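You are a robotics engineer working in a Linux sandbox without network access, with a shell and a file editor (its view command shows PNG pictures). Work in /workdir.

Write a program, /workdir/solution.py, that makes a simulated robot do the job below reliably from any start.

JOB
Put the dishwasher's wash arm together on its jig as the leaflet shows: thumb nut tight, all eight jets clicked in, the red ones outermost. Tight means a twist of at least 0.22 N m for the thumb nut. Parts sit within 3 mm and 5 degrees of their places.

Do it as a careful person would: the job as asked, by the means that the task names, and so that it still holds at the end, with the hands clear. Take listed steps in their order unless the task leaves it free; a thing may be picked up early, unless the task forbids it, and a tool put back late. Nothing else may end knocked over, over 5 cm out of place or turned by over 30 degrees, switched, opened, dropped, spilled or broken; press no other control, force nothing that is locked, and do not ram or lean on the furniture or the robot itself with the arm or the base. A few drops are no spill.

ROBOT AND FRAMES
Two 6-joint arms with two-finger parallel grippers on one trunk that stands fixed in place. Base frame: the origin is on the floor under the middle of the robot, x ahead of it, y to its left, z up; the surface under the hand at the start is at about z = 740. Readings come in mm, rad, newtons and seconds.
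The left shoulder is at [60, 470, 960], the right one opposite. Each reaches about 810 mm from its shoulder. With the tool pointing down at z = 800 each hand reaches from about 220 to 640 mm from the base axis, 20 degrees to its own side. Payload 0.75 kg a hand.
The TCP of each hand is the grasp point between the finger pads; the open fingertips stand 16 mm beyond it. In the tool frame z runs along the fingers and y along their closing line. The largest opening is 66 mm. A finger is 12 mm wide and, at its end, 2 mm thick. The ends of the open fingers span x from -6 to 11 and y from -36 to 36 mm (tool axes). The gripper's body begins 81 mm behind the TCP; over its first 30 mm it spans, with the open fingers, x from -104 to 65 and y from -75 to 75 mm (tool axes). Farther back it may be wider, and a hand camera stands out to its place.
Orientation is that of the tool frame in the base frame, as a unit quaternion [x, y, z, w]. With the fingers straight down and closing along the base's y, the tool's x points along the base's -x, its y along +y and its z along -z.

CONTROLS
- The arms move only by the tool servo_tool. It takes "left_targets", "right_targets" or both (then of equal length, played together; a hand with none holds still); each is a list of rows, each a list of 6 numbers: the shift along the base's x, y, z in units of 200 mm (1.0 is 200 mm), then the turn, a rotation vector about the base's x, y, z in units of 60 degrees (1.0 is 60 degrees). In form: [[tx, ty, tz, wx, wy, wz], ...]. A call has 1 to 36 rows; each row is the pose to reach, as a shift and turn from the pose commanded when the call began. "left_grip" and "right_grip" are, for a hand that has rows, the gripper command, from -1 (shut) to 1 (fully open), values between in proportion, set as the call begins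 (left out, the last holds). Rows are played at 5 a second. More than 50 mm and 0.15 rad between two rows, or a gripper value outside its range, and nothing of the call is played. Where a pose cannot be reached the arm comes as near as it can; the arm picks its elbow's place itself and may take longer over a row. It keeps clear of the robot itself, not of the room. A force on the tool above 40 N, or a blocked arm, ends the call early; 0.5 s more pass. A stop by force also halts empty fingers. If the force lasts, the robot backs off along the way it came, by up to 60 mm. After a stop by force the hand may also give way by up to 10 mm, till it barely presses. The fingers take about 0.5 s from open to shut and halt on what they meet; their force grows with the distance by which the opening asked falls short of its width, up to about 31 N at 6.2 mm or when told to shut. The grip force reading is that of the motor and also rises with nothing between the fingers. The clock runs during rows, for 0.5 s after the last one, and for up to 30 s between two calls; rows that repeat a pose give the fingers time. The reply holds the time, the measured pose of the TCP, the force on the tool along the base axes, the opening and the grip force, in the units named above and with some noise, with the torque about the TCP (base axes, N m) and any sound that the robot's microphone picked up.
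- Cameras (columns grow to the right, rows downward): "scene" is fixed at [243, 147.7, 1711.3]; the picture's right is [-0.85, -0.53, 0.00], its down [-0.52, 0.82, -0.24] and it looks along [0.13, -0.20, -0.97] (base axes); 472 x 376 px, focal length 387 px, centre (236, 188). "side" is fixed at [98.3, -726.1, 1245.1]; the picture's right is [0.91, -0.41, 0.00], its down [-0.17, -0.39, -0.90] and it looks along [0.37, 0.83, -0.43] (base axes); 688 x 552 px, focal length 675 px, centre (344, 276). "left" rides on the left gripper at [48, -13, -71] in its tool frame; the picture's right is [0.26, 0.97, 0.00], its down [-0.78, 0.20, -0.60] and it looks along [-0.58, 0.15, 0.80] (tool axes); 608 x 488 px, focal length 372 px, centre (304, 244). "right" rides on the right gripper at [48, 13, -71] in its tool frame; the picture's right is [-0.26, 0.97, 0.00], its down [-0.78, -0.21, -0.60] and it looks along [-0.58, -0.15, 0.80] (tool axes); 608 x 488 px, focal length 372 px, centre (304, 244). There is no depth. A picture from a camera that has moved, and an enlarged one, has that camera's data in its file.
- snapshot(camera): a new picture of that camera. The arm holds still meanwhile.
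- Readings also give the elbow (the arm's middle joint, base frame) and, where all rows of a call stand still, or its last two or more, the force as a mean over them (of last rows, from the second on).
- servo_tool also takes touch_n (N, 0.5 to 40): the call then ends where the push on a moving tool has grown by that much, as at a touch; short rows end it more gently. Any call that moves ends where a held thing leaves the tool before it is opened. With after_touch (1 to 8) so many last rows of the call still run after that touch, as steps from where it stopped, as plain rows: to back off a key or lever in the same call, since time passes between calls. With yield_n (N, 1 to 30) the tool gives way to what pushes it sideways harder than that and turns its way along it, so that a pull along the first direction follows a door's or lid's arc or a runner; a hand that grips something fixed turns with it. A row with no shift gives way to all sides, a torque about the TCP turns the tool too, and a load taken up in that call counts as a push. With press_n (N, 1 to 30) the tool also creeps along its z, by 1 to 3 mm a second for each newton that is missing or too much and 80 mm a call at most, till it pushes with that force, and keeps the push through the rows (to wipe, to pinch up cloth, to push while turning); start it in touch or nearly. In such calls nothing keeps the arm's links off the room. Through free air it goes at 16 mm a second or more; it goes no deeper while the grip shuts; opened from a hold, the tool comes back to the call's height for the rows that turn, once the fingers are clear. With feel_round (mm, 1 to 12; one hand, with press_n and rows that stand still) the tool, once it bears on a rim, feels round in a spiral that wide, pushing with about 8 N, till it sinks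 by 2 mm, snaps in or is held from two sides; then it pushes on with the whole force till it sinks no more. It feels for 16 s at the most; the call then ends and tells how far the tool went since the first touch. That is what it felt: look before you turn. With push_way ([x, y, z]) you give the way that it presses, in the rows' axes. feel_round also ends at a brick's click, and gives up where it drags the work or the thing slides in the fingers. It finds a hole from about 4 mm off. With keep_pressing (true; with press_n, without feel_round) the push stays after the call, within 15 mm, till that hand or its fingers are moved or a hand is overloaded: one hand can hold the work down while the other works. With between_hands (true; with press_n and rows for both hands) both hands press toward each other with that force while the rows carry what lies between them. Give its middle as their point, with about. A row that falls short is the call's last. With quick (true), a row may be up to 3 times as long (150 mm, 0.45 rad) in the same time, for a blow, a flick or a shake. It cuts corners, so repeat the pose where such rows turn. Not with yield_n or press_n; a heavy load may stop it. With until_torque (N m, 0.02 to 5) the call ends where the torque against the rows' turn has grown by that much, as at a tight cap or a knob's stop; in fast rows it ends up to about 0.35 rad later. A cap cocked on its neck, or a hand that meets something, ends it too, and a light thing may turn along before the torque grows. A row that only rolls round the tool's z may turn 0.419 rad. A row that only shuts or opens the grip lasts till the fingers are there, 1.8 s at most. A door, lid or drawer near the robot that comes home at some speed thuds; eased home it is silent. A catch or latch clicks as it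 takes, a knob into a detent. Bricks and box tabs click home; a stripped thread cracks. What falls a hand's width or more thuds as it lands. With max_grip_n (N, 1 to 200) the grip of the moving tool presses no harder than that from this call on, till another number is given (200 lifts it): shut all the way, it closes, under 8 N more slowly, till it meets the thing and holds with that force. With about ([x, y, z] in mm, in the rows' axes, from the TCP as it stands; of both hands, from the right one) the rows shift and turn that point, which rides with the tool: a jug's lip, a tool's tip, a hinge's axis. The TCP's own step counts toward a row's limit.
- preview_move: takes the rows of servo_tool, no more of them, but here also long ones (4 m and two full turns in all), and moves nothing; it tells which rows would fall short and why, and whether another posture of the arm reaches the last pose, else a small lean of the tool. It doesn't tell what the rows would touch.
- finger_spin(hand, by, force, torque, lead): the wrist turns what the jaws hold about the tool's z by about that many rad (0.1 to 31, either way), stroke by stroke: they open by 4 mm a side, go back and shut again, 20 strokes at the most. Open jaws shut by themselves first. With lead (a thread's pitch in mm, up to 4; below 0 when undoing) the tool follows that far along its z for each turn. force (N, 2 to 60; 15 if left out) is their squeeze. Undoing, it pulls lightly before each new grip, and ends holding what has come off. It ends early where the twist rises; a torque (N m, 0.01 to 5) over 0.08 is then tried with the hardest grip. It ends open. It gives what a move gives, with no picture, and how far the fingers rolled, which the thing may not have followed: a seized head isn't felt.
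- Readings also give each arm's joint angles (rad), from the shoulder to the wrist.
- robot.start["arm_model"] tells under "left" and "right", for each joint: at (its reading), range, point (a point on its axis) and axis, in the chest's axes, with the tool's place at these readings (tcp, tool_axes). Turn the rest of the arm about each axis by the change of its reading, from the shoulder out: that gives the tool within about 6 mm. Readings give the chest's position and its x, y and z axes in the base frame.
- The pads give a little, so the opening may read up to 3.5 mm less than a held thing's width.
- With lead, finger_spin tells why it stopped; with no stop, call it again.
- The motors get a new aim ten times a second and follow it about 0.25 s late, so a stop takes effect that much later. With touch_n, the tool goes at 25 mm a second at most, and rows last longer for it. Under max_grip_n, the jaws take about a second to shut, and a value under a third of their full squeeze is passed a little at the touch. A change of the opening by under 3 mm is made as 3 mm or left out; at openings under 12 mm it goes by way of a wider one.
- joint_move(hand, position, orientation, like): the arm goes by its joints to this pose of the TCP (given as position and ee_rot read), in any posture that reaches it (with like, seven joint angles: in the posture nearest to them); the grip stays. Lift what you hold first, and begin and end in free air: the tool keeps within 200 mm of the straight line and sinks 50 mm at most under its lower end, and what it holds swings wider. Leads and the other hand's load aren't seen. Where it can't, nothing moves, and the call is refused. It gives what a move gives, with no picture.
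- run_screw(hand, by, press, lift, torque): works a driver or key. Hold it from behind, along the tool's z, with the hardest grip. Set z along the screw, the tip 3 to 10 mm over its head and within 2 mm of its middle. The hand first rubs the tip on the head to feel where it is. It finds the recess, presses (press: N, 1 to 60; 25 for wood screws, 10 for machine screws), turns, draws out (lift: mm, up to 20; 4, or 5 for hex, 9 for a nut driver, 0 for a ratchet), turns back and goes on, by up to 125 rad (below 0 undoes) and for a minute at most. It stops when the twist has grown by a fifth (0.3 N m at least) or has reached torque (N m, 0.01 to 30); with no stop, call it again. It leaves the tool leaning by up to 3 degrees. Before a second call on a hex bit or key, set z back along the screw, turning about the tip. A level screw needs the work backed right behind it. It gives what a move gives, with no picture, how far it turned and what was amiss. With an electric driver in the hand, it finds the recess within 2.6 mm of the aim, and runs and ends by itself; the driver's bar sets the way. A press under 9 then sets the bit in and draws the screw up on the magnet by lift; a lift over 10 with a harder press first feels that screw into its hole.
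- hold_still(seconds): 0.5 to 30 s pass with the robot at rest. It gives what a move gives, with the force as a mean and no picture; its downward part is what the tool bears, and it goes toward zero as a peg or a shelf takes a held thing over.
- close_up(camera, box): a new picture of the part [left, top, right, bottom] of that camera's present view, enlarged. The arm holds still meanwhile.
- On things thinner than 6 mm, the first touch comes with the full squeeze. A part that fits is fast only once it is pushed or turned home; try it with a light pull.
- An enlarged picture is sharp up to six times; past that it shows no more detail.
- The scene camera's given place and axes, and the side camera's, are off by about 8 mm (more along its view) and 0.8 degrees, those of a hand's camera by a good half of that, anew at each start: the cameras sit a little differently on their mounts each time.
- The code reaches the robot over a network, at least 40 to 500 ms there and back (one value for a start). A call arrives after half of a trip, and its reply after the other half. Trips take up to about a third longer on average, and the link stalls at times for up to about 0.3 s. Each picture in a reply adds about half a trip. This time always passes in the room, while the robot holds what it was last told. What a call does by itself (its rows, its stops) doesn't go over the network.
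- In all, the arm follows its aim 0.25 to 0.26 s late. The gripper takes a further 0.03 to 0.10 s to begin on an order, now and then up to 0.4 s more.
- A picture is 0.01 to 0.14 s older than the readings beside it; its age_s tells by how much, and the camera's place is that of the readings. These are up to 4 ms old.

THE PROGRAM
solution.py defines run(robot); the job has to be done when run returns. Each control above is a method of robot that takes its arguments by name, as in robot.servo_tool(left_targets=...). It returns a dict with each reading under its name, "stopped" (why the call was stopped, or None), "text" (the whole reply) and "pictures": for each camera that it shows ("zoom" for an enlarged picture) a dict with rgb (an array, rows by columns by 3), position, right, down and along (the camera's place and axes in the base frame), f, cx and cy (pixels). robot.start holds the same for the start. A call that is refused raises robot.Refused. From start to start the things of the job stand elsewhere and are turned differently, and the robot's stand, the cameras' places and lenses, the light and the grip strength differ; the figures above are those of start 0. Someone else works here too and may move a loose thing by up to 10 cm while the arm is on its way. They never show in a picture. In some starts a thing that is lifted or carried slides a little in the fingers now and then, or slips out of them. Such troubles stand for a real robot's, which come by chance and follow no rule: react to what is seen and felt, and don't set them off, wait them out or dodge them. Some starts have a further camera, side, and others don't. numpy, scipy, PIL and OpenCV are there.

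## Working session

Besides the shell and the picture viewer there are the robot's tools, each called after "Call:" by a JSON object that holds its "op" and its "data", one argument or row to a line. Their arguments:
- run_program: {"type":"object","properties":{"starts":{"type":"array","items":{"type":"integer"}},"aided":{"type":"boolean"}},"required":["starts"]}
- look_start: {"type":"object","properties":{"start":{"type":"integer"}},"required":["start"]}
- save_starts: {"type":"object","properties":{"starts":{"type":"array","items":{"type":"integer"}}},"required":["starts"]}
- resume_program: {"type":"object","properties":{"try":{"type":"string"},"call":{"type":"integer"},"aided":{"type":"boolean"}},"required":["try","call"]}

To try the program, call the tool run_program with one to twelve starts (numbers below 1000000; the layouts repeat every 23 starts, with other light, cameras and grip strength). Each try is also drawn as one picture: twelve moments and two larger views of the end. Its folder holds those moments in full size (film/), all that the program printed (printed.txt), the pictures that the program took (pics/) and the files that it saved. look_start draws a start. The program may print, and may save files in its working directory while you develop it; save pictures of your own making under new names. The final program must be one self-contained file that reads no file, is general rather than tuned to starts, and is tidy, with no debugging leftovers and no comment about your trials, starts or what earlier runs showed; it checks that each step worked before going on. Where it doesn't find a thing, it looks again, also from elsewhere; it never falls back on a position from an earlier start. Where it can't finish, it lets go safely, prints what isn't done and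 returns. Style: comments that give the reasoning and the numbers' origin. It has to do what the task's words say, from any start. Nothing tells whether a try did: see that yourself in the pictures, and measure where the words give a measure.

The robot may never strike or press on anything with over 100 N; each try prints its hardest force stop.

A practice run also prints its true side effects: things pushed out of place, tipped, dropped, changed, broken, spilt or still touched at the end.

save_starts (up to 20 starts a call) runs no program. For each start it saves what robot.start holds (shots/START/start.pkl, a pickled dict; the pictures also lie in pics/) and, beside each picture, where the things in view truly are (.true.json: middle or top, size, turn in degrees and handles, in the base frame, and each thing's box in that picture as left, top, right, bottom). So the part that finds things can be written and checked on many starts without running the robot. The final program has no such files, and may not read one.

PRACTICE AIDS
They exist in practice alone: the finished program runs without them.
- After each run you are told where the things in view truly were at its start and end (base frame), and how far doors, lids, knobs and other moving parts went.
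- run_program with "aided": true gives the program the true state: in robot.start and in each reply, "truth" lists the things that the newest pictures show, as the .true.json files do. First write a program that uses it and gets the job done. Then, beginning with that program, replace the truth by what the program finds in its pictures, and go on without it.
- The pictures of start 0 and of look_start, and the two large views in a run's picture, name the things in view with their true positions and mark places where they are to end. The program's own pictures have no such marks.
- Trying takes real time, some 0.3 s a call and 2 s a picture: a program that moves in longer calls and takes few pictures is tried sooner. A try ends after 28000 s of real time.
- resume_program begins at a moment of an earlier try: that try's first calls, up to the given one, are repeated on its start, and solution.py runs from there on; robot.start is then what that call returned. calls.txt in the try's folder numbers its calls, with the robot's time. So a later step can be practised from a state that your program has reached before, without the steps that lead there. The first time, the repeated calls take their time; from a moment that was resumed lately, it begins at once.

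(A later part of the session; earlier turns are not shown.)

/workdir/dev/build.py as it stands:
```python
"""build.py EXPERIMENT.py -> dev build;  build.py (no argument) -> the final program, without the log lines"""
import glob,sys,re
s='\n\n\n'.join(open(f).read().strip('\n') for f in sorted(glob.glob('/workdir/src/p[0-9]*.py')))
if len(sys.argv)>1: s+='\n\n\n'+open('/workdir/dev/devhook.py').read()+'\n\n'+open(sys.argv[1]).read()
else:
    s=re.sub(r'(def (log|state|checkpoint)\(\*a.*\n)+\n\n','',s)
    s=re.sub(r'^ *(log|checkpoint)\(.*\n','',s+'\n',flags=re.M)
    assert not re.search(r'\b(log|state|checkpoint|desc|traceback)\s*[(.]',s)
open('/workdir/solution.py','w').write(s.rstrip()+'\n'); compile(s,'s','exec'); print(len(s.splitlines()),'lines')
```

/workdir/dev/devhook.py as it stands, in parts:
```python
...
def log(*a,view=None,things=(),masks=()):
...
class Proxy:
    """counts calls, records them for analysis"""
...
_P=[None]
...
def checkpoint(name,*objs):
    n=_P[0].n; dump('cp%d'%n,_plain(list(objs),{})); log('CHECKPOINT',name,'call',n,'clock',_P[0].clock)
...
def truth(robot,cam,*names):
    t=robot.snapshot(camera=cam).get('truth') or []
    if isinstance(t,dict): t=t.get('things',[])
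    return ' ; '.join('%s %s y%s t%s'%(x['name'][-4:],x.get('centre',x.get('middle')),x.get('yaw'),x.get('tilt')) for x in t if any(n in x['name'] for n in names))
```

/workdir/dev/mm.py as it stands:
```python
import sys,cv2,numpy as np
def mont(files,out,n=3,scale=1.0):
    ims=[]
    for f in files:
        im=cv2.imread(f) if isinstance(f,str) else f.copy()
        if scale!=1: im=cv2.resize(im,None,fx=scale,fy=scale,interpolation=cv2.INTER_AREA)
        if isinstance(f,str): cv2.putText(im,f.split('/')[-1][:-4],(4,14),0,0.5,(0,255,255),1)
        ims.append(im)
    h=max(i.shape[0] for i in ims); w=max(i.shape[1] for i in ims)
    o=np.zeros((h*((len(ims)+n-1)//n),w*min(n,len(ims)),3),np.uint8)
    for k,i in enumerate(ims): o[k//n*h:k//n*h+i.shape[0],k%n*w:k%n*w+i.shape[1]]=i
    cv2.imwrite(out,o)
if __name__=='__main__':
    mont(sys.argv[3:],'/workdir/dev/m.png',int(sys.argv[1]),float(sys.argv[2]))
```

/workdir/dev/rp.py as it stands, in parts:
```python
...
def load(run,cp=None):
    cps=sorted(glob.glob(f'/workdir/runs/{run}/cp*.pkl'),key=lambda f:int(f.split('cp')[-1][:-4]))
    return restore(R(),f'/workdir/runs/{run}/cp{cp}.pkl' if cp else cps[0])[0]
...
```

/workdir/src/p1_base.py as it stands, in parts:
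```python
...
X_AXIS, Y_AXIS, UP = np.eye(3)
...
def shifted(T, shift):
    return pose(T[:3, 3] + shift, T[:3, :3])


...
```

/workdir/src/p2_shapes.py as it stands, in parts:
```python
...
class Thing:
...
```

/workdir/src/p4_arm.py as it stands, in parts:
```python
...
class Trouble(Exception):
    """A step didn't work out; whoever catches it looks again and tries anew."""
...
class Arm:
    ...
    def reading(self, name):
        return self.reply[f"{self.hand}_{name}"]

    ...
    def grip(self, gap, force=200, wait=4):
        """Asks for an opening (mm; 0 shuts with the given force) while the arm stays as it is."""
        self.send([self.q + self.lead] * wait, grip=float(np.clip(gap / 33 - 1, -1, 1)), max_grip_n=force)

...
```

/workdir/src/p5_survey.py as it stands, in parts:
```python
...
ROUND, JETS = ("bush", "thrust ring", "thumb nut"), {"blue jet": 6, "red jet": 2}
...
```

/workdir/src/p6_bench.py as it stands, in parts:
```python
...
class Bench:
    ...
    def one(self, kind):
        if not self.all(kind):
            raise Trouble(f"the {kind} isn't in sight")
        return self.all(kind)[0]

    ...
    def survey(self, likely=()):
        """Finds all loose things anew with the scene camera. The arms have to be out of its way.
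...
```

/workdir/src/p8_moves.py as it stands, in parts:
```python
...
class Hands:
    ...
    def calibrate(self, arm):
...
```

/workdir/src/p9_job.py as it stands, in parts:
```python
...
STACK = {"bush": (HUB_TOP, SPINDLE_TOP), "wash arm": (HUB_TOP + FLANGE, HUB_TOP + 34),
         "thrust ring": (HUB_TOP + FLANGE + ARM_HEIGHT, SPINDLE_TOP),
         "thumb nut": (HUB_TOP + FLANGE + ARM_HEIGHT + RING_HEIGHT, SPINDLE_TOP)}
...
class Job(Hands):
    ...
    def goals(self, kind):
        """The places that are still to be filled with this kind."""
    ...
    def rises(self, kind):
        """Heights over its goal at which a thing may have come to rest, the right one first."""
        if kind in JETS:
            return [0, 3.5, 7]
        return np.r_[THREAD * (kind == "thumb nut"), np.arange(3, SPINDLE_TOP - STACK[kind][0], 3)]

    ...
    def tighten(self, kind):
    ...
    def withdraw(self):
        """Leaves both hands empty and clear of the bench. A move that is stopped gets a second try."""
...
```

View /workdir/runs/054_start20/film.png

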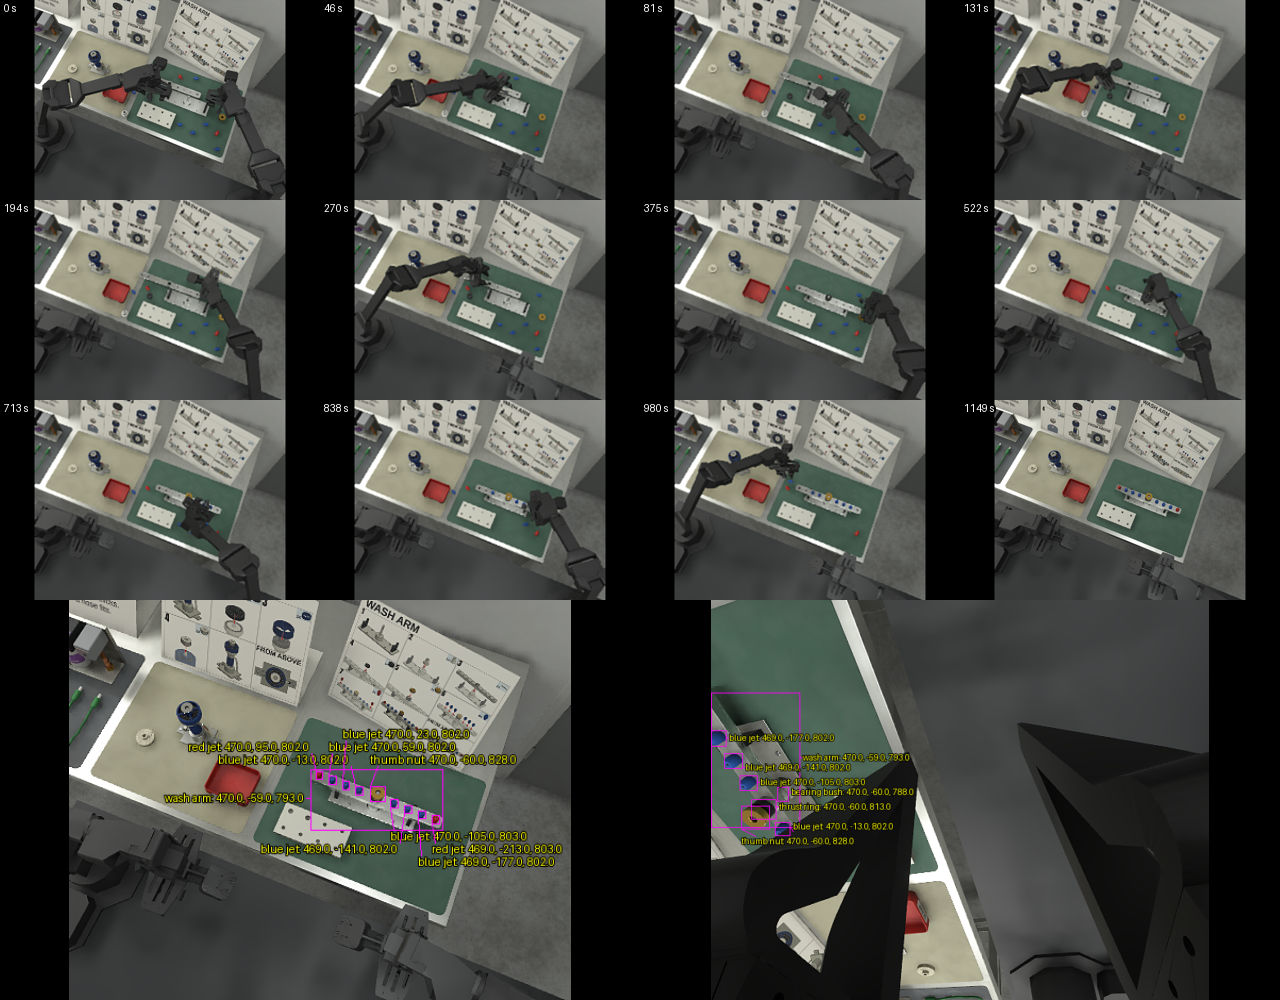

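```bash
cd /workdir && cat > dev/pat.py <<'EOF'
import sys,itertools
L=[l.split() for l in open('/workdir/runs/%s/calls.txt'%sys.argv[1])]
a,b=(int(x) for x in sys.argv[2:4]) if len(sys.argv)>2 else (0,9999)
out=[]
for k,g in itertools.groupby([l for l in L if a<=int(l[0])<=b],key=lambda l:l[3]):
    g=list(g); out.append('%s%d'%({'servo_tool':'m','close_up':'Z'}.get(k,k),len(g)) if k!='snapshot' else '[%s]'%g[0][0])
print(' '.join(out))
EOF
python dev/pat.py 054_start20 330 774; ls runs/054_start20/pics | grep png | tail -60 | tr '\n' ' '; grep -l "snap" runs/042*/log.txt | head -2; grep -B6 -A8 "heard" runs/042_start74/log.txt | cut -c1-200 | head -60
```

```text
m41 [371] m3 [375] m1 [377] m6 [384] m2 [387] m1 [389] m22 [412] m2 [415] m18 [435] m1 [437] m8 [446] m3 [450] m1 [452] m23 [476] m1 [478] m7 [486] m3 [490] m26 [517] m1 [519] m12 [532] m3 [536] m25 [562] m1 [564] m7 [572] m3 [576] m12 [589] m1 [591] m8 [600] m3 [604] m25 [630] m1 [632] m8 [641] m3 [645] m12 [658] m1 [660] m7 [668] m3 [672] m22 [695] m1 [697] m7 [705] m3 [709] m24 [734] m1 [736] m8 [745] m2 [748] m1 [750] m24
runs/042_start72/log.txt
runs/042_start74/log.txt
 835  lower 0 off [0.83 0.22 5.86] tilt 0.3 F [0.2 2.6 2.4] M [ 0.09 -0.03  0.08] lead [ -3.  16.  16.  18. -20. -60.]
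 837  press off [0.55 0.43 2.88] tilt 0.5 F [-0.4  2.1  2.4] M [ 0.1  -0.04  0.1 ] lead [ -4.  17.  16.  20. -18. -54.]
 839  press off [0.65 0.31 1.04] tilt 0.6 F [0.7 1.2 1.9] M [0.05 0.02 0.09] lead [ -6.  18.  16.  21. -15. -52.]
 841  press off [0.63 0.22 0.66] tilt 0.6 F [-2.7  4.6  4.4] M [ 0.05 -0.02 -0.03] lead [ -7.  23.   7.  19. -10. -52.]
 843  press off [0.82 0.13 0.37] tilt 0.5 F [-0.4  2.2  7.9] M [-0.01 -0.11 -0.06] lead [ -5.  32.  16.   9. -14. -47.]
 845  press off [0.74 0.13 0.18] tilt 0.3 F [ 2.3  0.2 13.2] M [ 0.01 -0.2  -0.11] lead [ -3.  42.  18. -10. -14. -46.]
 847     TEXT servo_tool heard: snap
 847  press off [ 0.76  0.41 -0.74] tilt 0.3 F [ 6.  -1.1 15.8] M [ 0.19 -0.32  0.04] lead [ -3.  49.  25. -17. -19. -43.]
 849  eased off [ 0.75  0.31 -0.74] tilt 0.3 F [-1.2  1.2  6.8] M [ 0.09 -0.13  0.04] lead [ -1.  25.  13.  11. -16. -50.]
 855  CHECKPOINT DONE click in a blue jet call 466 clock 988.80
 855  plan blue jet [630. 327. 749.] l[2.4: 1.2 l42 g14 > 1.2 l45 g14]
 861 #071 look left unsure 0.007 score 0.86 [-0.98  0.32  0.06 -0.03 -0.02 -0.11]
 861  locate blue jet 0.85 70 []
 863 #072 look left unsure 0.010 score 0.81 [-0.36 -0.09 -0.01 -0.07  0.02  0.01]
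 863  close 0.78 127
--
 931     r [-0.24  0.11 -1.96] [1.  0.7 1.8] [ 4.  3.  2. -1. -5.  2.] [-1.  1.  1. -1. -1.  1.]
 932     r [-0.14  0.12 -1.76] [-1.4 -0.3  3.7] [ 4.  6.  2.  0. -7.  4.] [-1.  1.  1. -1. -1.  1.]
 934     r [-0.23  0.12 -1.77] [-2.   0.8  4.8] [ 4.  8.  2.  1. -8.  5.] [-1.  1.  1. -1. -1.  1.]
 936  reach 8 [-0.18  0.03 -1.53  0.33  0.36 -0.85]
 938  press off [ 0.48 -0.06  2.94] tilt 1.0 F [ 0.7 -0.3 10.4] M [-0.15  0.04 -0.04] lead [  3.  21.   8.  14. -11.   4.]
 940  press off [-0.42  0.15  2.56] tilt 0.5 F [-2.2  1.6 15.4] M [-0.09 -0.12  0.09] lead [ 5. 35.  7. 22. -6.  5.]
 942     TEXT servo_tool heard: snap
 942  press off [0.08 0.17 1.7 ] tilt 0.5 F [ 2.9 -1.1 20.5] M [-0.22 -0.08 -0.09] lead [  6.  43.  18.  23. -10.  12.]
 945  eased off [ 0.37 -0.12  2.09] tilt 0.5 F [-3.3  1.1  8.2] M [ 0.02 -0.01 -0.02] lead [ 6. 13.  4. -1. -6.  5.]
 945  pressed 20.50 2.09
 947  CHECKPOINT DONE click in a blue jet call 530 clock 1084.50
 948  plan blue jet [346. 134. 750.] l[3.3: 2.1 l44 g5 > 1.2 l45 g14]
 958 #081 look left unsure 0.007 score 0.86 [-0.15  0.13 -0.06  0.01  0.01  0.02]
 958  locate blue jet 0.86 77 []
 961 #082 look left unsure 0.010 score 0.75 [-0.04  0.13  0.27  0.21  0.02  0.1 ]
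--
1036     r [ 0.39  0.37 -1.74] [-2.3  0.4  4.4] [  6.  10.  11. -24. -21.  25.] [ 1.  1.  1. -1. -1.  1.]
1038     r [-0.08  0.38 -1.63] [-2.6  1.4  5.5] [  6.  12.  12. -25. -22.  25.] [ 1.  1.  1. -1. -1.  1.]
1040     r [-1.65  0.24 -1.63] [0.5 1.1 4.2] [  5.  13.  12. -15. -18.  17.] [ 1.  1.  1. -1. -1.  1.]
1042     r [-1.86  0.48 -1.53] [ 0.4 -0.2  5.3] [  5.  14.  11.  -0. -12.   2.] [ 1.  1.  1.  1.  1. -1.]
1044  reach 10 [-1.62  0.34 -1.25  0.51  0.59 -1.01]
1046  press off [ 0.2  -0.21  2.23] tilt 0.7 F [-0.9  0.  16.5] M [-0.16 -0.09  0.11] lead [  4.  24.  17.  15. -17.  -2.]
1048     TEXT servo_tool heard: snap
1048  press off [-0.47  0.56  1.54] tilt 0.4 F [ 4.4 -4.1 13.5] M [-0.13 -0.18  0.14] lead [ 6. 40. 15. 25. -9.  1.]
1050  eased off [-0.54  0.66  1.7 ] tilt 0.1 F [ 1.1 -0.3  5.6] M [-0.06 -0.08  0.09] lead [  2.  16.   6.  -0. -14.   3.]
1050  pressed 16.50 1.70
1053  CHECKPOINT DONE click in a blue jet call 595 clock 1192.40
1053  plan blue jet [390. 121. 750.] r[4.4: 2.9 l43 g14 > 1.5 l45 g14]
1063 #089 look right unsure 0.018 score 0.81 [ 0.66 -0.29  0.67  0.08  0.    0.05]
1063  locate blue jet 0.80 77 []
1065 #090 look right unsure 0.012 score 0.82 [ 0.07 -0.36 -0.32  0.18  0.01  0.04]
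--
1095  lower 0 off [0.15 0.86 7.35] tilt 0.5 F [-1.9 -2.5  6.3] M [-0.07  0.1   0.06] lead [ -0.   2.  25.  48. -31. -44.]
1097  press off [-1.23 -0.46  1.02] tilt 0.2 F [4.4 5.6 3.1] M [ 0.1  -0.11 -0.06] lead [ -2.  11.  24.  36. -19. -42.]
1098  press off [-0.95 -0.49  0.19] tilt 0.3 F [-2.  -0.2  6.9] M [0.1  0.   0.01] lead [ -2.  13.  19.  45. -24. -51.]
1100  press off [-0.71 -0.47  0.01] tilt 0.5 F [-1.5 -0.7 10.8] M [ 0.07 -0.1  -0.03] lead [ -0.  28.  24.  33. -21. -41.]
1102  press off [-0.49 -0.23 -1.01] tilt 0.3 F [ 2.6  3.5 15. ] M [0.18 0.   0.07] lead [  0.  39.  37.  31. -25. -41.]
1105  press off [-1.02 -0.51 -3.17] tilt 0.4 F [ 1.6  4.7 17.8] M [ 0.21 -0.11 -0.05] lead [ -1.  53.  35.  28. -15. -49.]
1107     TEXT servo_tool heard: snap
1107  press off [-0.96 -0.52 -4.5 ] tilt 0.4 F [ 0.4  0.  25.1] M [ 0.08 -0.01  0.02] lead [  1.  62.  43.  27. -19. -47.]
1110  eased off [-0.93 -0.35 -4.29] tilt 0.6 F [-6.8 -4.7  9.5] M [-0.02 -0.07 -0.03] lead [  0.  14.  29.  58. -31. -58.]
1124  CHECKPOINT DONE click in a blue jet call 641 clock 1274.10
1130  detour blue jet [322.  64. 749.] l[4.8: 0.8 l0 g14 > 4.0 l0 g14]
1141 #094 look left unsure 0.006 score 0.87 [-0.08 -0.03  0.16  0.08 -0.06 -0.01]
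```

```bash
cd /workdir && python dev/pat.py 054_start14 | cut -c1-2500
```

```text
m6 Z18 m2 [27] m1 [29] m1 [31] m1 [33] m1 [35] m1 [37] m1 [39] m2 [42] m5 [48] m1 [50] m1 [52] m1 [54] m1 [56] m1 [58] m1 [60] m2 [63] m5 [69] m1 [71] m6 [78] m1 [80] m16 [97] m1 [99] m7 [107] m1 [109] m25 [135] m3 [139] m1 [141] m8 [150] m1 [152] m1 [154] m1 [156] m20 [177] m2 [180] m1 [182] m11 [194] m1 [196] m24 [221] m2 [224] m1 [226] m6 [233] m1 [235] m19 [255] m2 [258] m300 Z11 m2 [572] m2 [575] m2 [578] m3 [582] m2 [585] m413 Z11 m2 [1012] m2 [1015] m2 [1018] m3 [1022] m2 [1025] m394 Z11 m2 [1433] m2 [1436] m2 [1439] m3 [1443] m2 [1446] m406 Z11 m2 [1866] m2 [1869] m2 [1872] m3 [1876] m2 [1879] m172 [2052] m4 [2057] m1 [2059] m7 [2067] m3 [2071] m1 [2073] m21 [2095] m2 [2098] m18 [2118] m1 [2120] m7 [2128] m2 [2131] m12 [2144] m1 [2146] m7 [2154] m3 [2158] m25 [2184] m1 [2186] m7 [2194] m3 [2198] m13 [2212] m1 [2214] m6 [2221] m3 [2225] m1 [2227] m22 [2250] m2 [2253] m23 [2278] m1 [2280] m8 [2289] m1 [2291] m9 [2301] m1 [2303] m6 [2310] m2 [2313] m1 [2315] m20 [2336] m2 [2339] m17 [2358] m1 [2360] m8 [2369] m2 [2372] m10 [2383] m1 [2385] m6 [2392] m3 [2396] m24 [2421] m1 [2423] m11 [2435] m2 [2438] m10 [2449] m1 [2451] m7 [2459] m3 [2463] m22 [2486] m1 [2488] m10 [2499] m4 [2504] m22 [2527] m1 [2529] m9 [2539] m2 [2542] m14 [2557] m1 [2559] m7 [2567] m3 [2571] m1 [2573] m22
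```

```bash
cd /workdir && python - <<'EOF'
L=[l.split() for l in open('runs/054_start14/calls.txt')]
t=[float(l[1]) for l in L]
for a,b in((258,560),(585,700),(1879,2056)):
    print(a,' '.join('%.1f'%(t[i]-t[i-1]) for i in range(a,b)))
EOF
ls runs/054_start14/pics | grep png | grep -v zoom | awk -F_ '$1>270 && $1<2300' | sort -n | tr '\n' ' '
```

```text
258 1.1 0.9 0.8 0.9 1.7 4.8 4.2 1.4 4.8 4.7 1.7 4.8 4.3 1.3 4.7 4.7 0.9 1.5 4.7 4.3 1.3 4.8 4.6 0.9 1.5 4.8 4.2 1.3 4.8 4.7 0.9 0.9 1.4 4.8 4.3 1.3 4.7 4.7 0.9 1.5 4.7 4.3 1.3 4.7 4.7 1.1 1.5 4.7 4.3 1.1 4.7 4.7 0.9 0.9 1.5 4.8 1.8 1.1 1.4 1.2 1.3 1.3 1.3 1.3 1.3 1.3 1.3 1.3 1.3 1.3 1.3 1.2 1.3 1.3 1.3 4.7 2.1 0.9 0.9 1.7 1.1 1.1 1.3 1.3 1.3 1.3 1.3 1.3 1.2 1.3 1.3 1.3 1.3 1.3 1.3 1.3 1.3 1.3 1.3 1.3 1.6 1.2 1.1 1.3 1.3 1.3 1.3 1.3 1.3 1.3 1.2 1.3 1.3 1.3 1.3 1.3 1.3 1.3 1.3 1.3 1.2 0.9 1.5 1.1 1.1 1.3 1.3 1.3 1.3 1.3 1.3 1.2 1.3 1.3 1.3 1.3 1.3 1.3 1.3 1.3 1.2 1.3 1.3 0.9 0.9 1.5 1.2 1.1 1.3 1.3 1.2 1.3 1.3 1.3 1.3 1.3 1.3 1.3 1.3 1.3 1.3 1.3 1.2 1.3 1.3 1.5 1.7 1.1 1.1 1.3 1.3 1.3 1.3 1.2 1.3 1.3 1.3 1.3 1.3 1.3 1.3 1.3 1.3 1.2 1.4 1.2 1.3 1.5 1.1 1.1 1.3 1.3 1.3 1.3 1.3 1.3 1.3 1.3 1.3 1.3 1.3 1.3 1.3 1.3 1.2 1.3 1.3 1.3 1.5 1.2 1.0 1.3 1.3 1.3 1.3 1.3 1.3 1.3 1.3 1.3 1.3 1.3 1.3 1.3 1.3 1.3 1.3 1.2 1.4 1.7 1.1 1.1 1.3 1.3 1.3 1.3 1.3 1.3 1.3 1.2 1.3 1.3 1.3 1.3 1.3 1.3 1.3 1.3 1.3 1.3 0.9 0.9 0.9 1.4 1.2 1.0 1.3 1.3 1.3 1.3 1.3 1.3 1.3 1.3 1.3 1.3 1.3 1.2 1.3 1.3 1.3 1.3 1.3 1.3 0.9 1.5 1.1 1.1 1.2 1.3 1.3 1.3 1.3 1.3 1.3 1.3 1.3 1.3 1.2 1.4 1.2 1.3 1.3 1.3 1.3 1.3 1.5 4.8 4.7 2.5 0.2 0.4
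585 1.1 0.9 0.9 0.9 0.9 1.5 1.2 1.1 1.3 1.3 1.3 1.2 1.3 1.3 1.3 1.3 1.3 1.3 1.3 1.3 1.3 1.3 1.3 1.3 1.1 1.5 1.0 0.9 0.9 1.5 1.1 1.1 1.2 1.3 1.3 1.3 1.3 1.3 1.3 1.3 1.3 1.3 1.2 1.3 1.3 1.3 1.3 1.3 1.3 1.3 1.5 1.1 1.1 1.3 1.3 1.3 1.3 1.3 1.3 1.3 1.3 1.3 1.3 1.3 1.3 1.2 1.4 1.2 1.3 1.3 1.3 0.9 1.5 1.1 1.1 1.3 1.3 1.3 1.3 1.3 1.3 1.3 1.3 1.3 1.2 1.3 1.3 1.3 1.3 1.3 1.3 1.3 1.4 0.9 0.9 0.9 0.9 0.9 1.6 1.2 1.1 1.3 1.2 1.3 1.3 1.3 1.3 1.3 1.3 1.3 1.3 1.3 1.3 1.3 1.2
1879 1.0 0.9 0.9 0.9 1.5 1.2 1.0 1.3 1.3 1.3 1.3 1.3 1.3 1.3 1.3 1.3 1.3 1.2 1.3 1.3 1.3 1.3 1.3 1.3 1.3 1.5 1.1 1.1 1.3 1.3 1.3 1.3 1.3 1.2 1.3 1.3 1.3 1.3 1.3 1.3 1.3 1.3 1.3 1.3 1.3 1.2 1.5 1.2 1.1 1.2 1.3 1.3 1.3 1.3 1.3 1.3 1.3 1.3 1.3 1.2 1.3 1.3 1.3 1.3 1.3 1.3 1.3 0.9 0.9 1.0 1.5 1.1 1.1 1.3 1.2 1.3 1.3 1.3 1.3 1.3 1.3 1.3 1.3 1.3 1.2 1.3 1.3 1.3 1.3 1.5 1.3 1.7 1.1 1.1 1.3 1.3 1.3 1.2 1.3 1.3 1.3 1.3 1.3 1.3 1.3 1.3 1.2 1.3 1.3 1.3 1.3 1.3 0.9 0.9 0.9 0.9 0.9 1.5 1.1 1.1 1.3 1.3 1.2 1.3 1.3 1.3 1.3 1.3 1.3 1.3 1.3 1.3 1.2 1.3 1.3 1.3 1.3 1.3 1.5 1.1 1.1 1.3 1.3 1.2 1.3 1.3 1.3 1.3 1.3 1.3 1.3 1.3 1.3 1.3 1.2 1.3 1.3 1.1 1.3 0.9 1.0 0.9 0.9 1.5 1.7 1.1 1.3 1.3 1.3 1.3 1.3 1.9 0.2 1.4 4.8 4.7 2.9
291_left.png 295_left.png 625_left.png 628_left.png 631_left.png 635_left.png 639_left.png 1075_left.png 1078_left.png 1081_left.png 1085_left.png 1088_left.png 1502_left.png 1505_left.png 1508_left.png 1512_left.png 1515_left.png 1940_left.png 1943_left.png 1946_left.png 1950_left.png 1953_left.png 2128_left.png 2133_left.png 2135_left.png 2143_left.png 2147_left.png 2149_left.png 2171_left.png 2174_left.png 2175_left.png 2194_left.png 2196_left.png 2204_left.png 2207_left.png 2221_left.png 2223_left.png 2231_left.png 2235_left.png 2261_left.png 2263_left.png 2271_left.png 2275_left.png 2289_right.png 2291_right.png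 2298_right.png 
```

Call:
{"op": "save_starts", "data": {
  "starts": [14,20,21,22]
}}

```text
shots/14: start.pkl, pics/000_scene.true.json, pics/000_right.true.json, pics/000_left.true.json, pics/000_side.true.json
shots/20: start.pkl, pics/000_scene.true.json, pics/000_right.true.json, pics/000_left.true.json, pics/000_side.true.json
shots/21: start.pkl, pics/000_scene.true.json, pics/000_right.true.json, pics/000_left.true.json, pics/000_side.true.json
shots/22: start.pkl, pics/000_scene.true.json, pics/000_right.true.json, pics/000_left.true.json, pics/000_side.true.json
```

```bash
cd /workdir && cat >> dev/devhook.py <<'EOF'
class Replay:
    def __init__(s,run,start):
        import glob
        s.start=start; s.files=sorted(glob.glob(f'/workdir/runs/{run}/pics/*_zoom.png'),key=lambda f:int(os.path.basename(f).split('_')[0]))
    def close_up(s,**k):
        import json
        p=s.files.pop(0); d=json.load(open(p[:-4]+'.json')); d=dict(d.get('camera',d) if isinstance(d.get('camera'),dict) else d)
        d['rgb']=cv2.imread(p)[:,:,::-1].copy(); return {'pictures':{'zoom':d}}
def seeded(robot,run,fitted,jets=False):
    """a Job for a resumed try of the final build: first survey replayed, these kinds taken as fitted"""
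    start=pickle.load(open('/workdir/shots/%s/start.pkl'%run.split('start')[1],'rb'))
    P=Proxy(robot,start); _P[0]=P; H=Job(P); b=H.bench
    for a in H.arms: a.reply=robot.start
    b.robot=Replay(run,start); b.survey(); b.robot=P; H.clearings={}
    for kind in fitted: t=b.one(kind); t.T=shifted(H.goals(kind)[0],H.rises(kind)[0]*UP); t.fitted=True
    b.things=[t for t in b.things if t.kind not in JETS]
    if jets:
        H.tight=True; b.one('thumb nut').T=H.goals('thumb nut')[0]
        for kind in JETS:
            for T in H.goals(kind): t=Thing(kind,T); t.fitted=True; b.things.append(t)
    return H
EOF
cat > dev/e37.py <<'EOF'
def run(robot):
    H=seeded(robot,'054_start14',STACK); b=H.bench
    H.survey(); H.calibrate(H.arms[0]); H.calibrate(H.arms[1]); checkpoint('ready',H)
    old=H.twist_home; n=[0]
    def th(arm,axis):
        log('YAW before',truth(robot,arm.hand,'thumb nut')); r=old(arm,axis); log('YAW after',r,arm.reading('grasp_force'),arm.gap,truth(robot,arm.hand,'thumb nut')); n[0]+=1
        if n[0]>=3: arm.grip(48); raise Trouble('enough')
        return r
    H.twist_home=th
    try: H.tighten('thumb nut')
    except Trouble as e: log(e)
    H.withdraw(); checkpoint('end',H)
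EOF
python dev/build.py dev/e37.py; ls shots | tr '\n' ' '
```

```text
2428 lines
0 1 10 11 14 2 20 21 22 3 4 5 6 7 8 9 
```

Call:
{"op": "resume_program", "data": {
  "try": "054_start14",
  "call": 254,
  "aided": true
}}

```text
start 14: the program crashed; ended at 732 s after 193 calls; force stops 0; side effects: none; picture: runs/056_start14/film.png
truly, at the start (base frame, mm): bearing bush middle [391.0, 23.0, 758.0], turned -146.0 degrees; wash arm middle [578.0, 229.0, 755.0], turned -88.0 degrees; thrust ring middle [537.0, -56.0, 747.0], turned -127.0 degrees; thumb nut middle [368.0, -130.0, 750.0], turned -68.0 degrees; blue jet middle [408.0, 144.0, 750.0], turned -91.0 degrees; blue jet middle [308.0, -69.0, 750.0], turned -104.0 degrees; blue jet middle [291.0, 345.0, 750.0], turned 176.0 degrees; red jet middle [343.0, 337.0, 750.0], turned -178.0 degrees; blue jet middle [400.0, 95.0, 750.0], turned -120.0 degrees; blue jet middle [444.0, 266.0, 750.0], turned -48.0 degrees; blue jet middle [279.0, 72.0, 750.0], turned -69.0 degrees; red jet middle [500.0, 241.0, 750.0], turned 156.0 degrees; scrap tray middle [385.0, 450.0, 756.0], turned -90.0 degrees; jet drainer middle [345.0, 210.0, 749.0], turned -90.0 degrees; knurled nut middle [475.0, 595.0, 890.0], turned -90.0 degrees; spray guard middle [475.0, 595.0, 872.0], turned -90.0 degrees
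truly, at the end (base frame, mm): bearing bush middle [470.0, 90.0, 788.0], turned -131.0 degrees; wash arm middle [470.0, 91.0, 793.0], turned -90.0 degrees; thrust ring middle [470.0, 90.0, 813.0], turned -97.0 degrees; thumb nut middle [470.0, 90.0, 828.0], turned -60.0 degrees; blue jet middle [408.0, 144.0, 750.0], turned -91.0 degrees; blue jet middle [308.0, -69.0, 750.0], turned -104.0 degrees; blue jet middle [291.0, 345.0, 750.0], turned 176.0 degrees; red jet middle [343.0, 337.0, 750.0], turned -178.0 degrees; blue jet middle [400.0, 95.0, 750.0], turned -120.0 degrees; blue jet middle [444.0, 266.0, 750.0], turned -48.0 degrees; blue jet middle [279.0, 72.0, 750.0], turned -69.0 degrees; jet drainer middle [345.0, 210.0, 749.0], turned -90.0 degrees
Traceback (most recent call last):
  File "solution.py", line 2428, in run
    H.withdraw(); checkpoint('end',H)
                  ~~~~~~~~~~^^^^^^^^^
  File "solution.py", line 2364, in checkpoint
    n=_P[0].n; dump('cp%d'%n,_plain(list(objs),{})); log('CHECKPOINT',name,'call',n,'clock',_P[0].clock)
               ~~~~^^^^^^^^^^^^^^^^^^^^^^^^^^^^^^^^
  File "solution.py", line 2311, in dump
    def dump(name,obj): pickle.dump(obj,open(name+'.pkl','wb'))
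                        ~~~~~~~~~~~^^^^^^^^^^^^^^^^^^^^^^^^^^^^
AttributeError: Can't get local object 'run.<locals>.th'
```

```bash
cd /workdir; grep -E "CHECK|stroke|gripped|turned|ramp|YAW|TEXT" runs/056_start14/log.txt | cut -c1-190 | tail -85; echo; echo OTHERS; for r in runs/042* runs/035*; do echo $r $(grep " ramp " $r/log.txt | awk '{printf "%s ",$3}') $(grep -E "gripped .* F " $r/log.txt | tail -1 | awk '{print "|",$3,$4}') $(grep -E "gripped" $r/log.txt | tail -1 | awk '{print "|",$4}'); done | cut -c1-200
```

```text
 410  CHECKPOINT ready call 54 clock 437.50
 412  stroke left 4.97 0.00
 435  gripped 32.50 23.70  F [-2.1  2.5  3. ] M [-0.07  0.05 -0.01] lead [  3.   2. -16.  -5.  21.  -4.]
 450  turned 4.93 [0.   0.   8.12] [ 0.75 -0.3  -1.21]  F [ 2.9 -3.8  1.2] M [ 0.05 -0.1   0.03] lead [ 11. -41.  35. -22. -23.  12.]
 462  gripped 33.20 22.80  F [ 0.1 -1.5 -0.7] M [ 0.03 -0.03  0.03] lead [  6. -38.  -9.  -8.   4.   0.]
 476  turned 4.93 [0.   0.   6.94] [-0.15 -0.31  0.14]  F [ 2.3 -2.7  3.6] M [0.25 0.15 0.07] lead [ 10. -47.   7. -12.  -5.  12.]
 488  gripped 32.90 21.80  F [ 5.  -3.3  0.1] M [0.06 0.02 0.  ] lead [  3. -46. -10.  -3.  14.  -3.]
 502  turned 4.93 [0.   0.   5.77] [-0.03 -0.42  0.74]  F [ 4.  -4.   3.7] M [0.09 0.03 0.03] lead [ 12. -52.  11. -20.   1.  17.]
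 513  gripped 33.20 22.40  F [ 4.4 -2.5 -2.3] M [-0.04 -0.09 -0.02] lead [ -2. -43.  -9.   3.  24.  -4.]
 527  turned 4.93 [0.   0.   4.59] [-0.98 -0.58 -1.62]  F [ 2.8 -1.4  4.3] M [0.15 0.06 0.1 ] lead [ 14. -46.  -6. -27.  25.  24.]
 538  gripped 33.20 21.80  F [ 5.5 -3.6 -0.1] M [-0.06  0.18 -0.03] lead [  1. -51. -18.   8.  32.  -4.]
 552  turned 4.93 [0.   0.   3.41] [-1.01 -0.83 -1.3 ]  F [ 0.8 -1.3  4.4] M [-0.05 -0.05  0.04] lead [ 16. -41. -22. -18.  35.  26.]
 562  gripped 32.90 22.20  F [ 1.9 -0.8 -0.3] M [0.05 0.05 0.  ] lead [  1. -34. -54.  -5.  50.   2.]
 578  turned 4.93 [0.   0.   2.24] [-1.91 -0.95 -1.86]  F [ 0.8 -2.3  3.9] M [0.31 0.2  0.04] lead [ 13. -48.  -5. -18.  13.  23.]
 591  gripped 33.20 21.90  F [ 1.4 -1.5 -3.9] M [-0.1  -0.03 -0.04] lead [  2. -43. -31.   3.  40.   0.]
 616  turned 4.93 [0.   0.   1.06] [-1.25 -0.82 -2.08]  F [ 1.  -0.2  3.4] M [-0.06 -0.01  0.08] lead [ 13. -41. -31. -11.  40.  26.]
 628  gripped 33.10 22.10  F [ 2.4 -2.3 -0.2] M [0.08 0.08 0.01] lead [  4. -42. -50.  -4.  48.   6.]
 658     TEXT servo_tool stopped in row 6 (left hand): the torque grew by the amount asked; the commanded pose is now the measured one
 658  turned 3.12 [0.   0.   0.32] [ 1.33 -1.48 -0.95]  F [-1.4  1.1  0.1] M [ 0.01 -0.27 -0.13] lead [0. 0. 0. 0. 0. 0.]
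 659  YAW before  nut [470.0, 90.0, 828.0] y-56.0 t0
 666  ramp 0.02  F [ 4.5 -4.1  2.9] M [ 0.22 -0.11  0.02] lead [-1. -0.  0.  2.  0. 25.]
 670  ramp 0.09  F [ 4.  -4.1  2. ] M [ 0.26 -0.12  0.09] lead [-2. -0. -0.  4.  1. 32.]
 674  ramp 0.15  F [ 4. -4.  3.] M [ 0.23 -0.15  0.15] lead [-2. -0. -0.  4.  1. 30.]
 678  ramp 0.16  F [ 3.5 -4.   1. ] M [ 0.   -0.04  0.16] lead [-2. -0.  0.  4.  0. 33.]
 682  ramp 0.17  F [ 4.3 -4.3  0.5] M [ 0.18 -0.19  0.17] lead [-2.  0. -0.  4.  1. 34.]
 686  ramp 0.17  F [ 3.5 -3.8  1.3] M [0.   0.04 0.17] lead [-2. -0.  0.  4.  0. 42.]
 689  ramp 0.21  F [-1.1  0.   0.5] M [ 0.1  -0.25  0.21] lead [-3. -1.  1.  6. -0. 37.]
 693  ramp 0.30  F [-1.2  0.4 -0.1] M [-0.04 -0.14  0.3 ] lead [-3. -1.  2.  7. -1. 38.]
 698  ramp 0.31  F [ 2.9 -3.9  2.5] M [ 0.06 -0.03  0.31] lead [-3. -1.  2.  7. -2. 40.]
 702  ramp 0.21  F [-1.2  0.2  0.1] M [ 0.04 -0.18  0.21] lead [-4. -1.  3.  8. -2. 36.]
 705  ramp 0.23  F [ 1.9 -3.1  2.1] M [ 0.01 -0.03  0.23] lead [-4. -1.  2.  8. -3. 36.]
 709  ramp 0.22  F [-1.4  2.3 -1.4] M [-0.09  0.02  0.22] lead [-4. -2.  4.  8. -5. 39.]
 713  ramp 0.25  F [-2.2  1.7  0. ] M [-0.1   0.02  0.25] lead [-4. -2.  5.  8. -7. 40.]
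 717  ramp 0.19  F [-1.7  1.6  0.4] M [ 0.03 -0.21  0.19] lead [-4. -2.  5.  9. -7. 34.]
 721  ramp 0.16  F [-1.3  2.   0.6] M [-0.18  0.01  0.16] lead [ -4.  -3.   7.   9. -10.  34.]
 725  ramp 0.10  F [-0.8  1.8  0.9] M [ 0.03 -0.08  0.1 ] lead [ -5.  -4.   8.  11. -12.  25.]
 726  YAW after False 27.70 32.90  nut [470.0, 90.0, 828.0] y-62.0 t0
 738  gripped 33.20 22.50  F [ 5.8 -5.   0.2] M [ 0.07  0.13 -0.01] lead [  6. -70.  91.  -9. -94.  19.]
 742     TEXT servo_tool stopped in row 2 (left hand): the torque grew by the amount asked; the commanded pose is now the measured one
 742  turned 0.02 [0.   0.   0.31] [-0.4   0.94 -1.83]  F [-2.1  1.9 -0.7] M [-0.13 -0.08 -0.12] lead [0. 0. 0. 0. 0. 0.]
 743  YAW before  nut [470.0, 90.0, 828.0] y-57.0 t0
 750  ramp 0.07  F [-0.3 -0.6  0.5] M [-0.17  0.14  0.07] lead [ 0.  0. -0.  0. -0. 19.]
 753  ramp 0.18  F [ 0.3 -0.3  0.8] M [-0.11  0.23  0.18] lead [ 0. -0.  0.  0. -1. 28.]
 757  ramp 0.15  F [-3.1  2.7  0.5] M [-0.11  0.09  0.15] lead [ 0. -1.  1.  0. -2. 29.]
 761  ramp 0.13  F [-2.7  2.1  0.4] M [-0.13  0.06  0.13] lead [ 0. -0.  1.  0. -2. 25.]
 765  ramp 0.18  F [-3.   2.  -0.4] M [-0.1   0.06  0.18] lead [ 0. -1.  3.  0. -3. 31.]
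 769  ramp 0.23  F [-2.5  2.7  1.2] M [-0.09 -0.02  0.23] lead [ 1. -2.  4. -1. -5. 29.]
 773  ramp 0.19  F [-3.7  3.3  0.5] M [-0.06  0.    0.19] lead [ 0. -2.  5. -1. -7. 35.]
 777  ramp 0.06  F [ 0.4 -1.2  6.3] M [0.14 0.07 0.06] lead [-1. -2.  3.  3. -3. 22.]
 780  ramp 0.18  F [-0.9  0.1 -0.5] M [ 0.01 -0.09  0.18] lead [-1. -2.  3.  3. -4. 28.]
 784  ramp 0.20  F [-0.2  0.1 -0.3] M [-0.05  0.04  0.2 ] lead [-1. -2.  3.  3. -4. 31.]
 788  ramp 0.19  F [ 0.  -0.2  0. ] M [-0.03  0.02  0.19] lead [-1. -2.  3.  3. -4. 25.]
 791  ramp 0.10  F [-3.1  3.3  0.1] M [-0.05 -0.03  0.1 ] lead [-1. -2.  4.  1. -6. 22.]
 795  ramp 0.05  F [ 1.4 -0.6  4.8] M [-0.01  0.24  0.05] lead [-0. -2.  4.  2. -4. 18.]
 799  ramp 0.07  F [-2.5  3.2  0.5] M [ 0.02 -0.19  0.07] lead [-1. -2.  4.  4. -5. 19.]
 803  ramp 0.13  F [-3.3  3.   0.8] M [-0.04 -0.05  0.13] lead [-1. -2.  5.  4. -6. 22.]
 807  ramp 0.15  F [-3.3  3.5  0.1] M [-0.07 -0.05  0.15] lead [-1. -3.  6.  4. -7. 26.]
 808  YAW after False 26.30 32.50  nut [470.0, 90.0, 828.0] y-60.0 t0
 818  gripped 33.20 22.20  F [ 1.5 -1.3 -4.8] M [-0.09 -0.04  0.02] lead [  2. -27.   8.  -1.   1.  13.]
 822     TEXT servo_tool stopped in row 3 (left hand): the torque grew by the amount asked; the commanded pose is now the measured one
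 822  turned 0.05 [0.  0.  0.3] [0.07 0.59 0.  ]  F [-0.9  1.2 -0.1] M [-0.05 -0.03 -0.06] lead [0. 0. 0. 0. 0. 0.]
 823  YAW before  nut [470.0, 90.0, 828.0] y-53.0 t0
 830  ramp 0.07  F [-1.7  1.1  0.1] M [-0.15  0.11  0.07] lead [ 1.  0. -0. -1. -0. 22.]
 834  ramp 0.11  F [-0.8  0.8  0.6] M [-0.14  0.08  0.11] lead [ 1.  0. -0. -1. -0. 23.]
 838  ramp 0.07  F [ 0.  -0.2  0. ] M [-0.09  0.14  0.07] lead [ 1.  0. -1. -1. -0. 20.]
 842  ramp 0.12  F [0.2 0.6 0. ] M [-0.1   0.12  0.12] lead [ 1.  0. -1. -1.  0. 21.]
 846  ramp 0.13  F [-0.1 -0.4 -0.2] M [-0.02  0.13  0.13] lead [ 1.  0. -1. -1.  0. 22.]
 850  ramp 0.12  F [-4.3  3.5  0.1] M [-0.09 -0.01  0.12] lead [ 1. -0.  0. -1. -1. 24.]
 854  ramp 0.15  F [-3.3  3.4  0.4] M [-0.05 -0.06  0.15] lead [ 1. -0.  0. -1. -1. 25.]
 858  ramp 0.09  F [-2.7  3.2  0. ] M [-0.01 -0.09  0.09] lead [ 1. -1.  1. -1. -2. 23.]
 862  ramp 0.07  F [-3.3  2.8 -0.1] M [ 0.04 -0.17  0.07] lead [-0. -1.  1.  2. -2. 13.]
 866  ramp 0.09  F [-4.   4.1 -0.1] M [-0.02 -0.05  0.09] lead [-0. -1.  2.  2. -2. 20.]
 869  ramp 0.12  F [-3.1  3.7 -0.1] M [-0.03 -0.04  0.12] lead [-0. -1.  2.  2. -3. 21.]
 873  ramp 0.15  F [-3.2  3.1  0.3] M [-0.08 -0.06  0.15] lead [ 0. -2.  4.  0. -4. 25.]
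 878  ramp 0.21  F [-2.2  3.   0.3] M [-0.08 -0.1   0.21] lead [ 0. -3.  5.  0. -6. 27.]
 882  ramp 0.19  F [-4.   1.7  0.2] M [-0.02 -0.2   0.19] lead [-1. -2.  4.  4. -5. 23.]
 886  ramp 0.20  F [-5.2  4.1 -0.4] M [-0.03 -0.15  0.2 ] lead [ -1.  -6.  11.   4. -12.  29.]
 891  ramp 0.23  F [-2.2  0.2 -0.8] M [0.07 0.07 0.23] lead [ -1.  -6.  11.   4. -11.  27.]
 892  YAW after False 27.50 32.50  nut [470.0, 90.0, 828.0] y-60.0 t0

OTHERS
runs/042_start72 0.14 0.24 0.26 0.22 0.29 0.23 0.25 0.20 0.20 0.19 0.14 0.19 0.16 0.13 0.10 0.09 0.11 0.19 0.36 | 33.00 21.90 | 27.70
runs/042_start74 0.11 0.35 0.42 | 33.10 19.50 | 33.50
runs/042_start75 0.09 0.34 0.38 | 33.00 22.80 | 27.10
runs/042_start76 | 32.80
runs/042_start77 0.21 0.27 0.32 0.30 0.28 0.39 | 33.00 22.20 | 32.00
runs/042_start78 -0.05 0.08 0.14 0.20 0.19 0.33 0.30 0.32 0.31 | 33.30 22.80 | 29.70
runs/042_start79 -0.03 0.20 0.21 0.32 0.34 0.41 | 33.40 19.60 | 32.90
runs/042_start80 0.01 0.08 0.22 0.37 | 33.10 22.90 | 28.90
runs/042_start92 0.10 0.15 0.27 0.30 0.27 0.30 0.36 | 33.40 19.40 | 32.80
runs/042_start93 -0.02 0.14 0.11 0.12 0.14 0.18 0.14 0.14 0.15 0.17 0.06 0.11 0.03 0.04 0.03 0.05 0.04 0.22 0.28 0.27 0.19 0.26 0.27 0.25 0.24 0.25 0.18 0.22 0.15 0.10 0.12 0.12 0.07 0.27 0.36 | 33.00
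runs/042_start94 -0.13 0.10 0.18 0.28 0.27 0.37 | 32.40 19.50 | 32.80
runs/042_start95 0.09 0.23 0.29 0.32 0.36 | 33.50 20.00 | 33.00
runs/035_start25 0.15 0.18 0.26 0.34 0.42 | 32.70 19.30 | 32.80
runs/035_start46 0.12 0.23 0.35 0.31 0.35 0.36 | 33.00 19.20 | 32.90
runs/035_start52 0.09 0.33 0.35 0.41 | 32.50 19.10 | 32.80
runs/035_start54 -0.03 0.18 0.28 0.38 | 32.30 25.90 | 25.80
runs/035_start55 -0.04 0.02 0.16 0.22 0.27 0.33 0.25 0.37 | 33.30 21.50 | 28.60
runs/035_start56 -0.05 0.24 0.27 0.37 | 33.30 21.80 | 32.20
runs/035_start57 0.11 0.13 0.16 0.21 0.25 0.17 0.08 0.15 0.13 0.16 0.20 0.17 0.09 0.08 0.09 0.10 0.04 0.20 0.33 0.33 0.26 0.28 0.28 0.28 0.27 0.20 0.22 0.22 0.22 0.17 0.16 0.16 0.05 0.17 0.32 0.39 | 3
runs/035_start69 0.11 0.26 0.35 0.37 | 32.60 20.20 | 32.50
runs/035_start70 -0.06 0.11 0.25 0.42 | 33.30 19.60 | 33.30
runs/035_start71 0.10 0.31 0.18 0.35 | 33.20 21.10 | 33.10
runs/035_start72 | 28.20
runs/035_start73 0.01 0.06 0.31 0.36 | 33.30 21.00 | 33.20
```

```bash
cd /workdir && ls runs/056_start14/pics | grep png | grep -v zoom | sort -n | tail -8; python dev/mm.py 3 0.8 $(ls runs/056_start14/pics/*_left.png | sort -V | tail -6)
```

```text
350_right.png
357_left.png
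419_left.png
438_left.png
446_left.png
465_left.png
474_left.png
492_left.png
```

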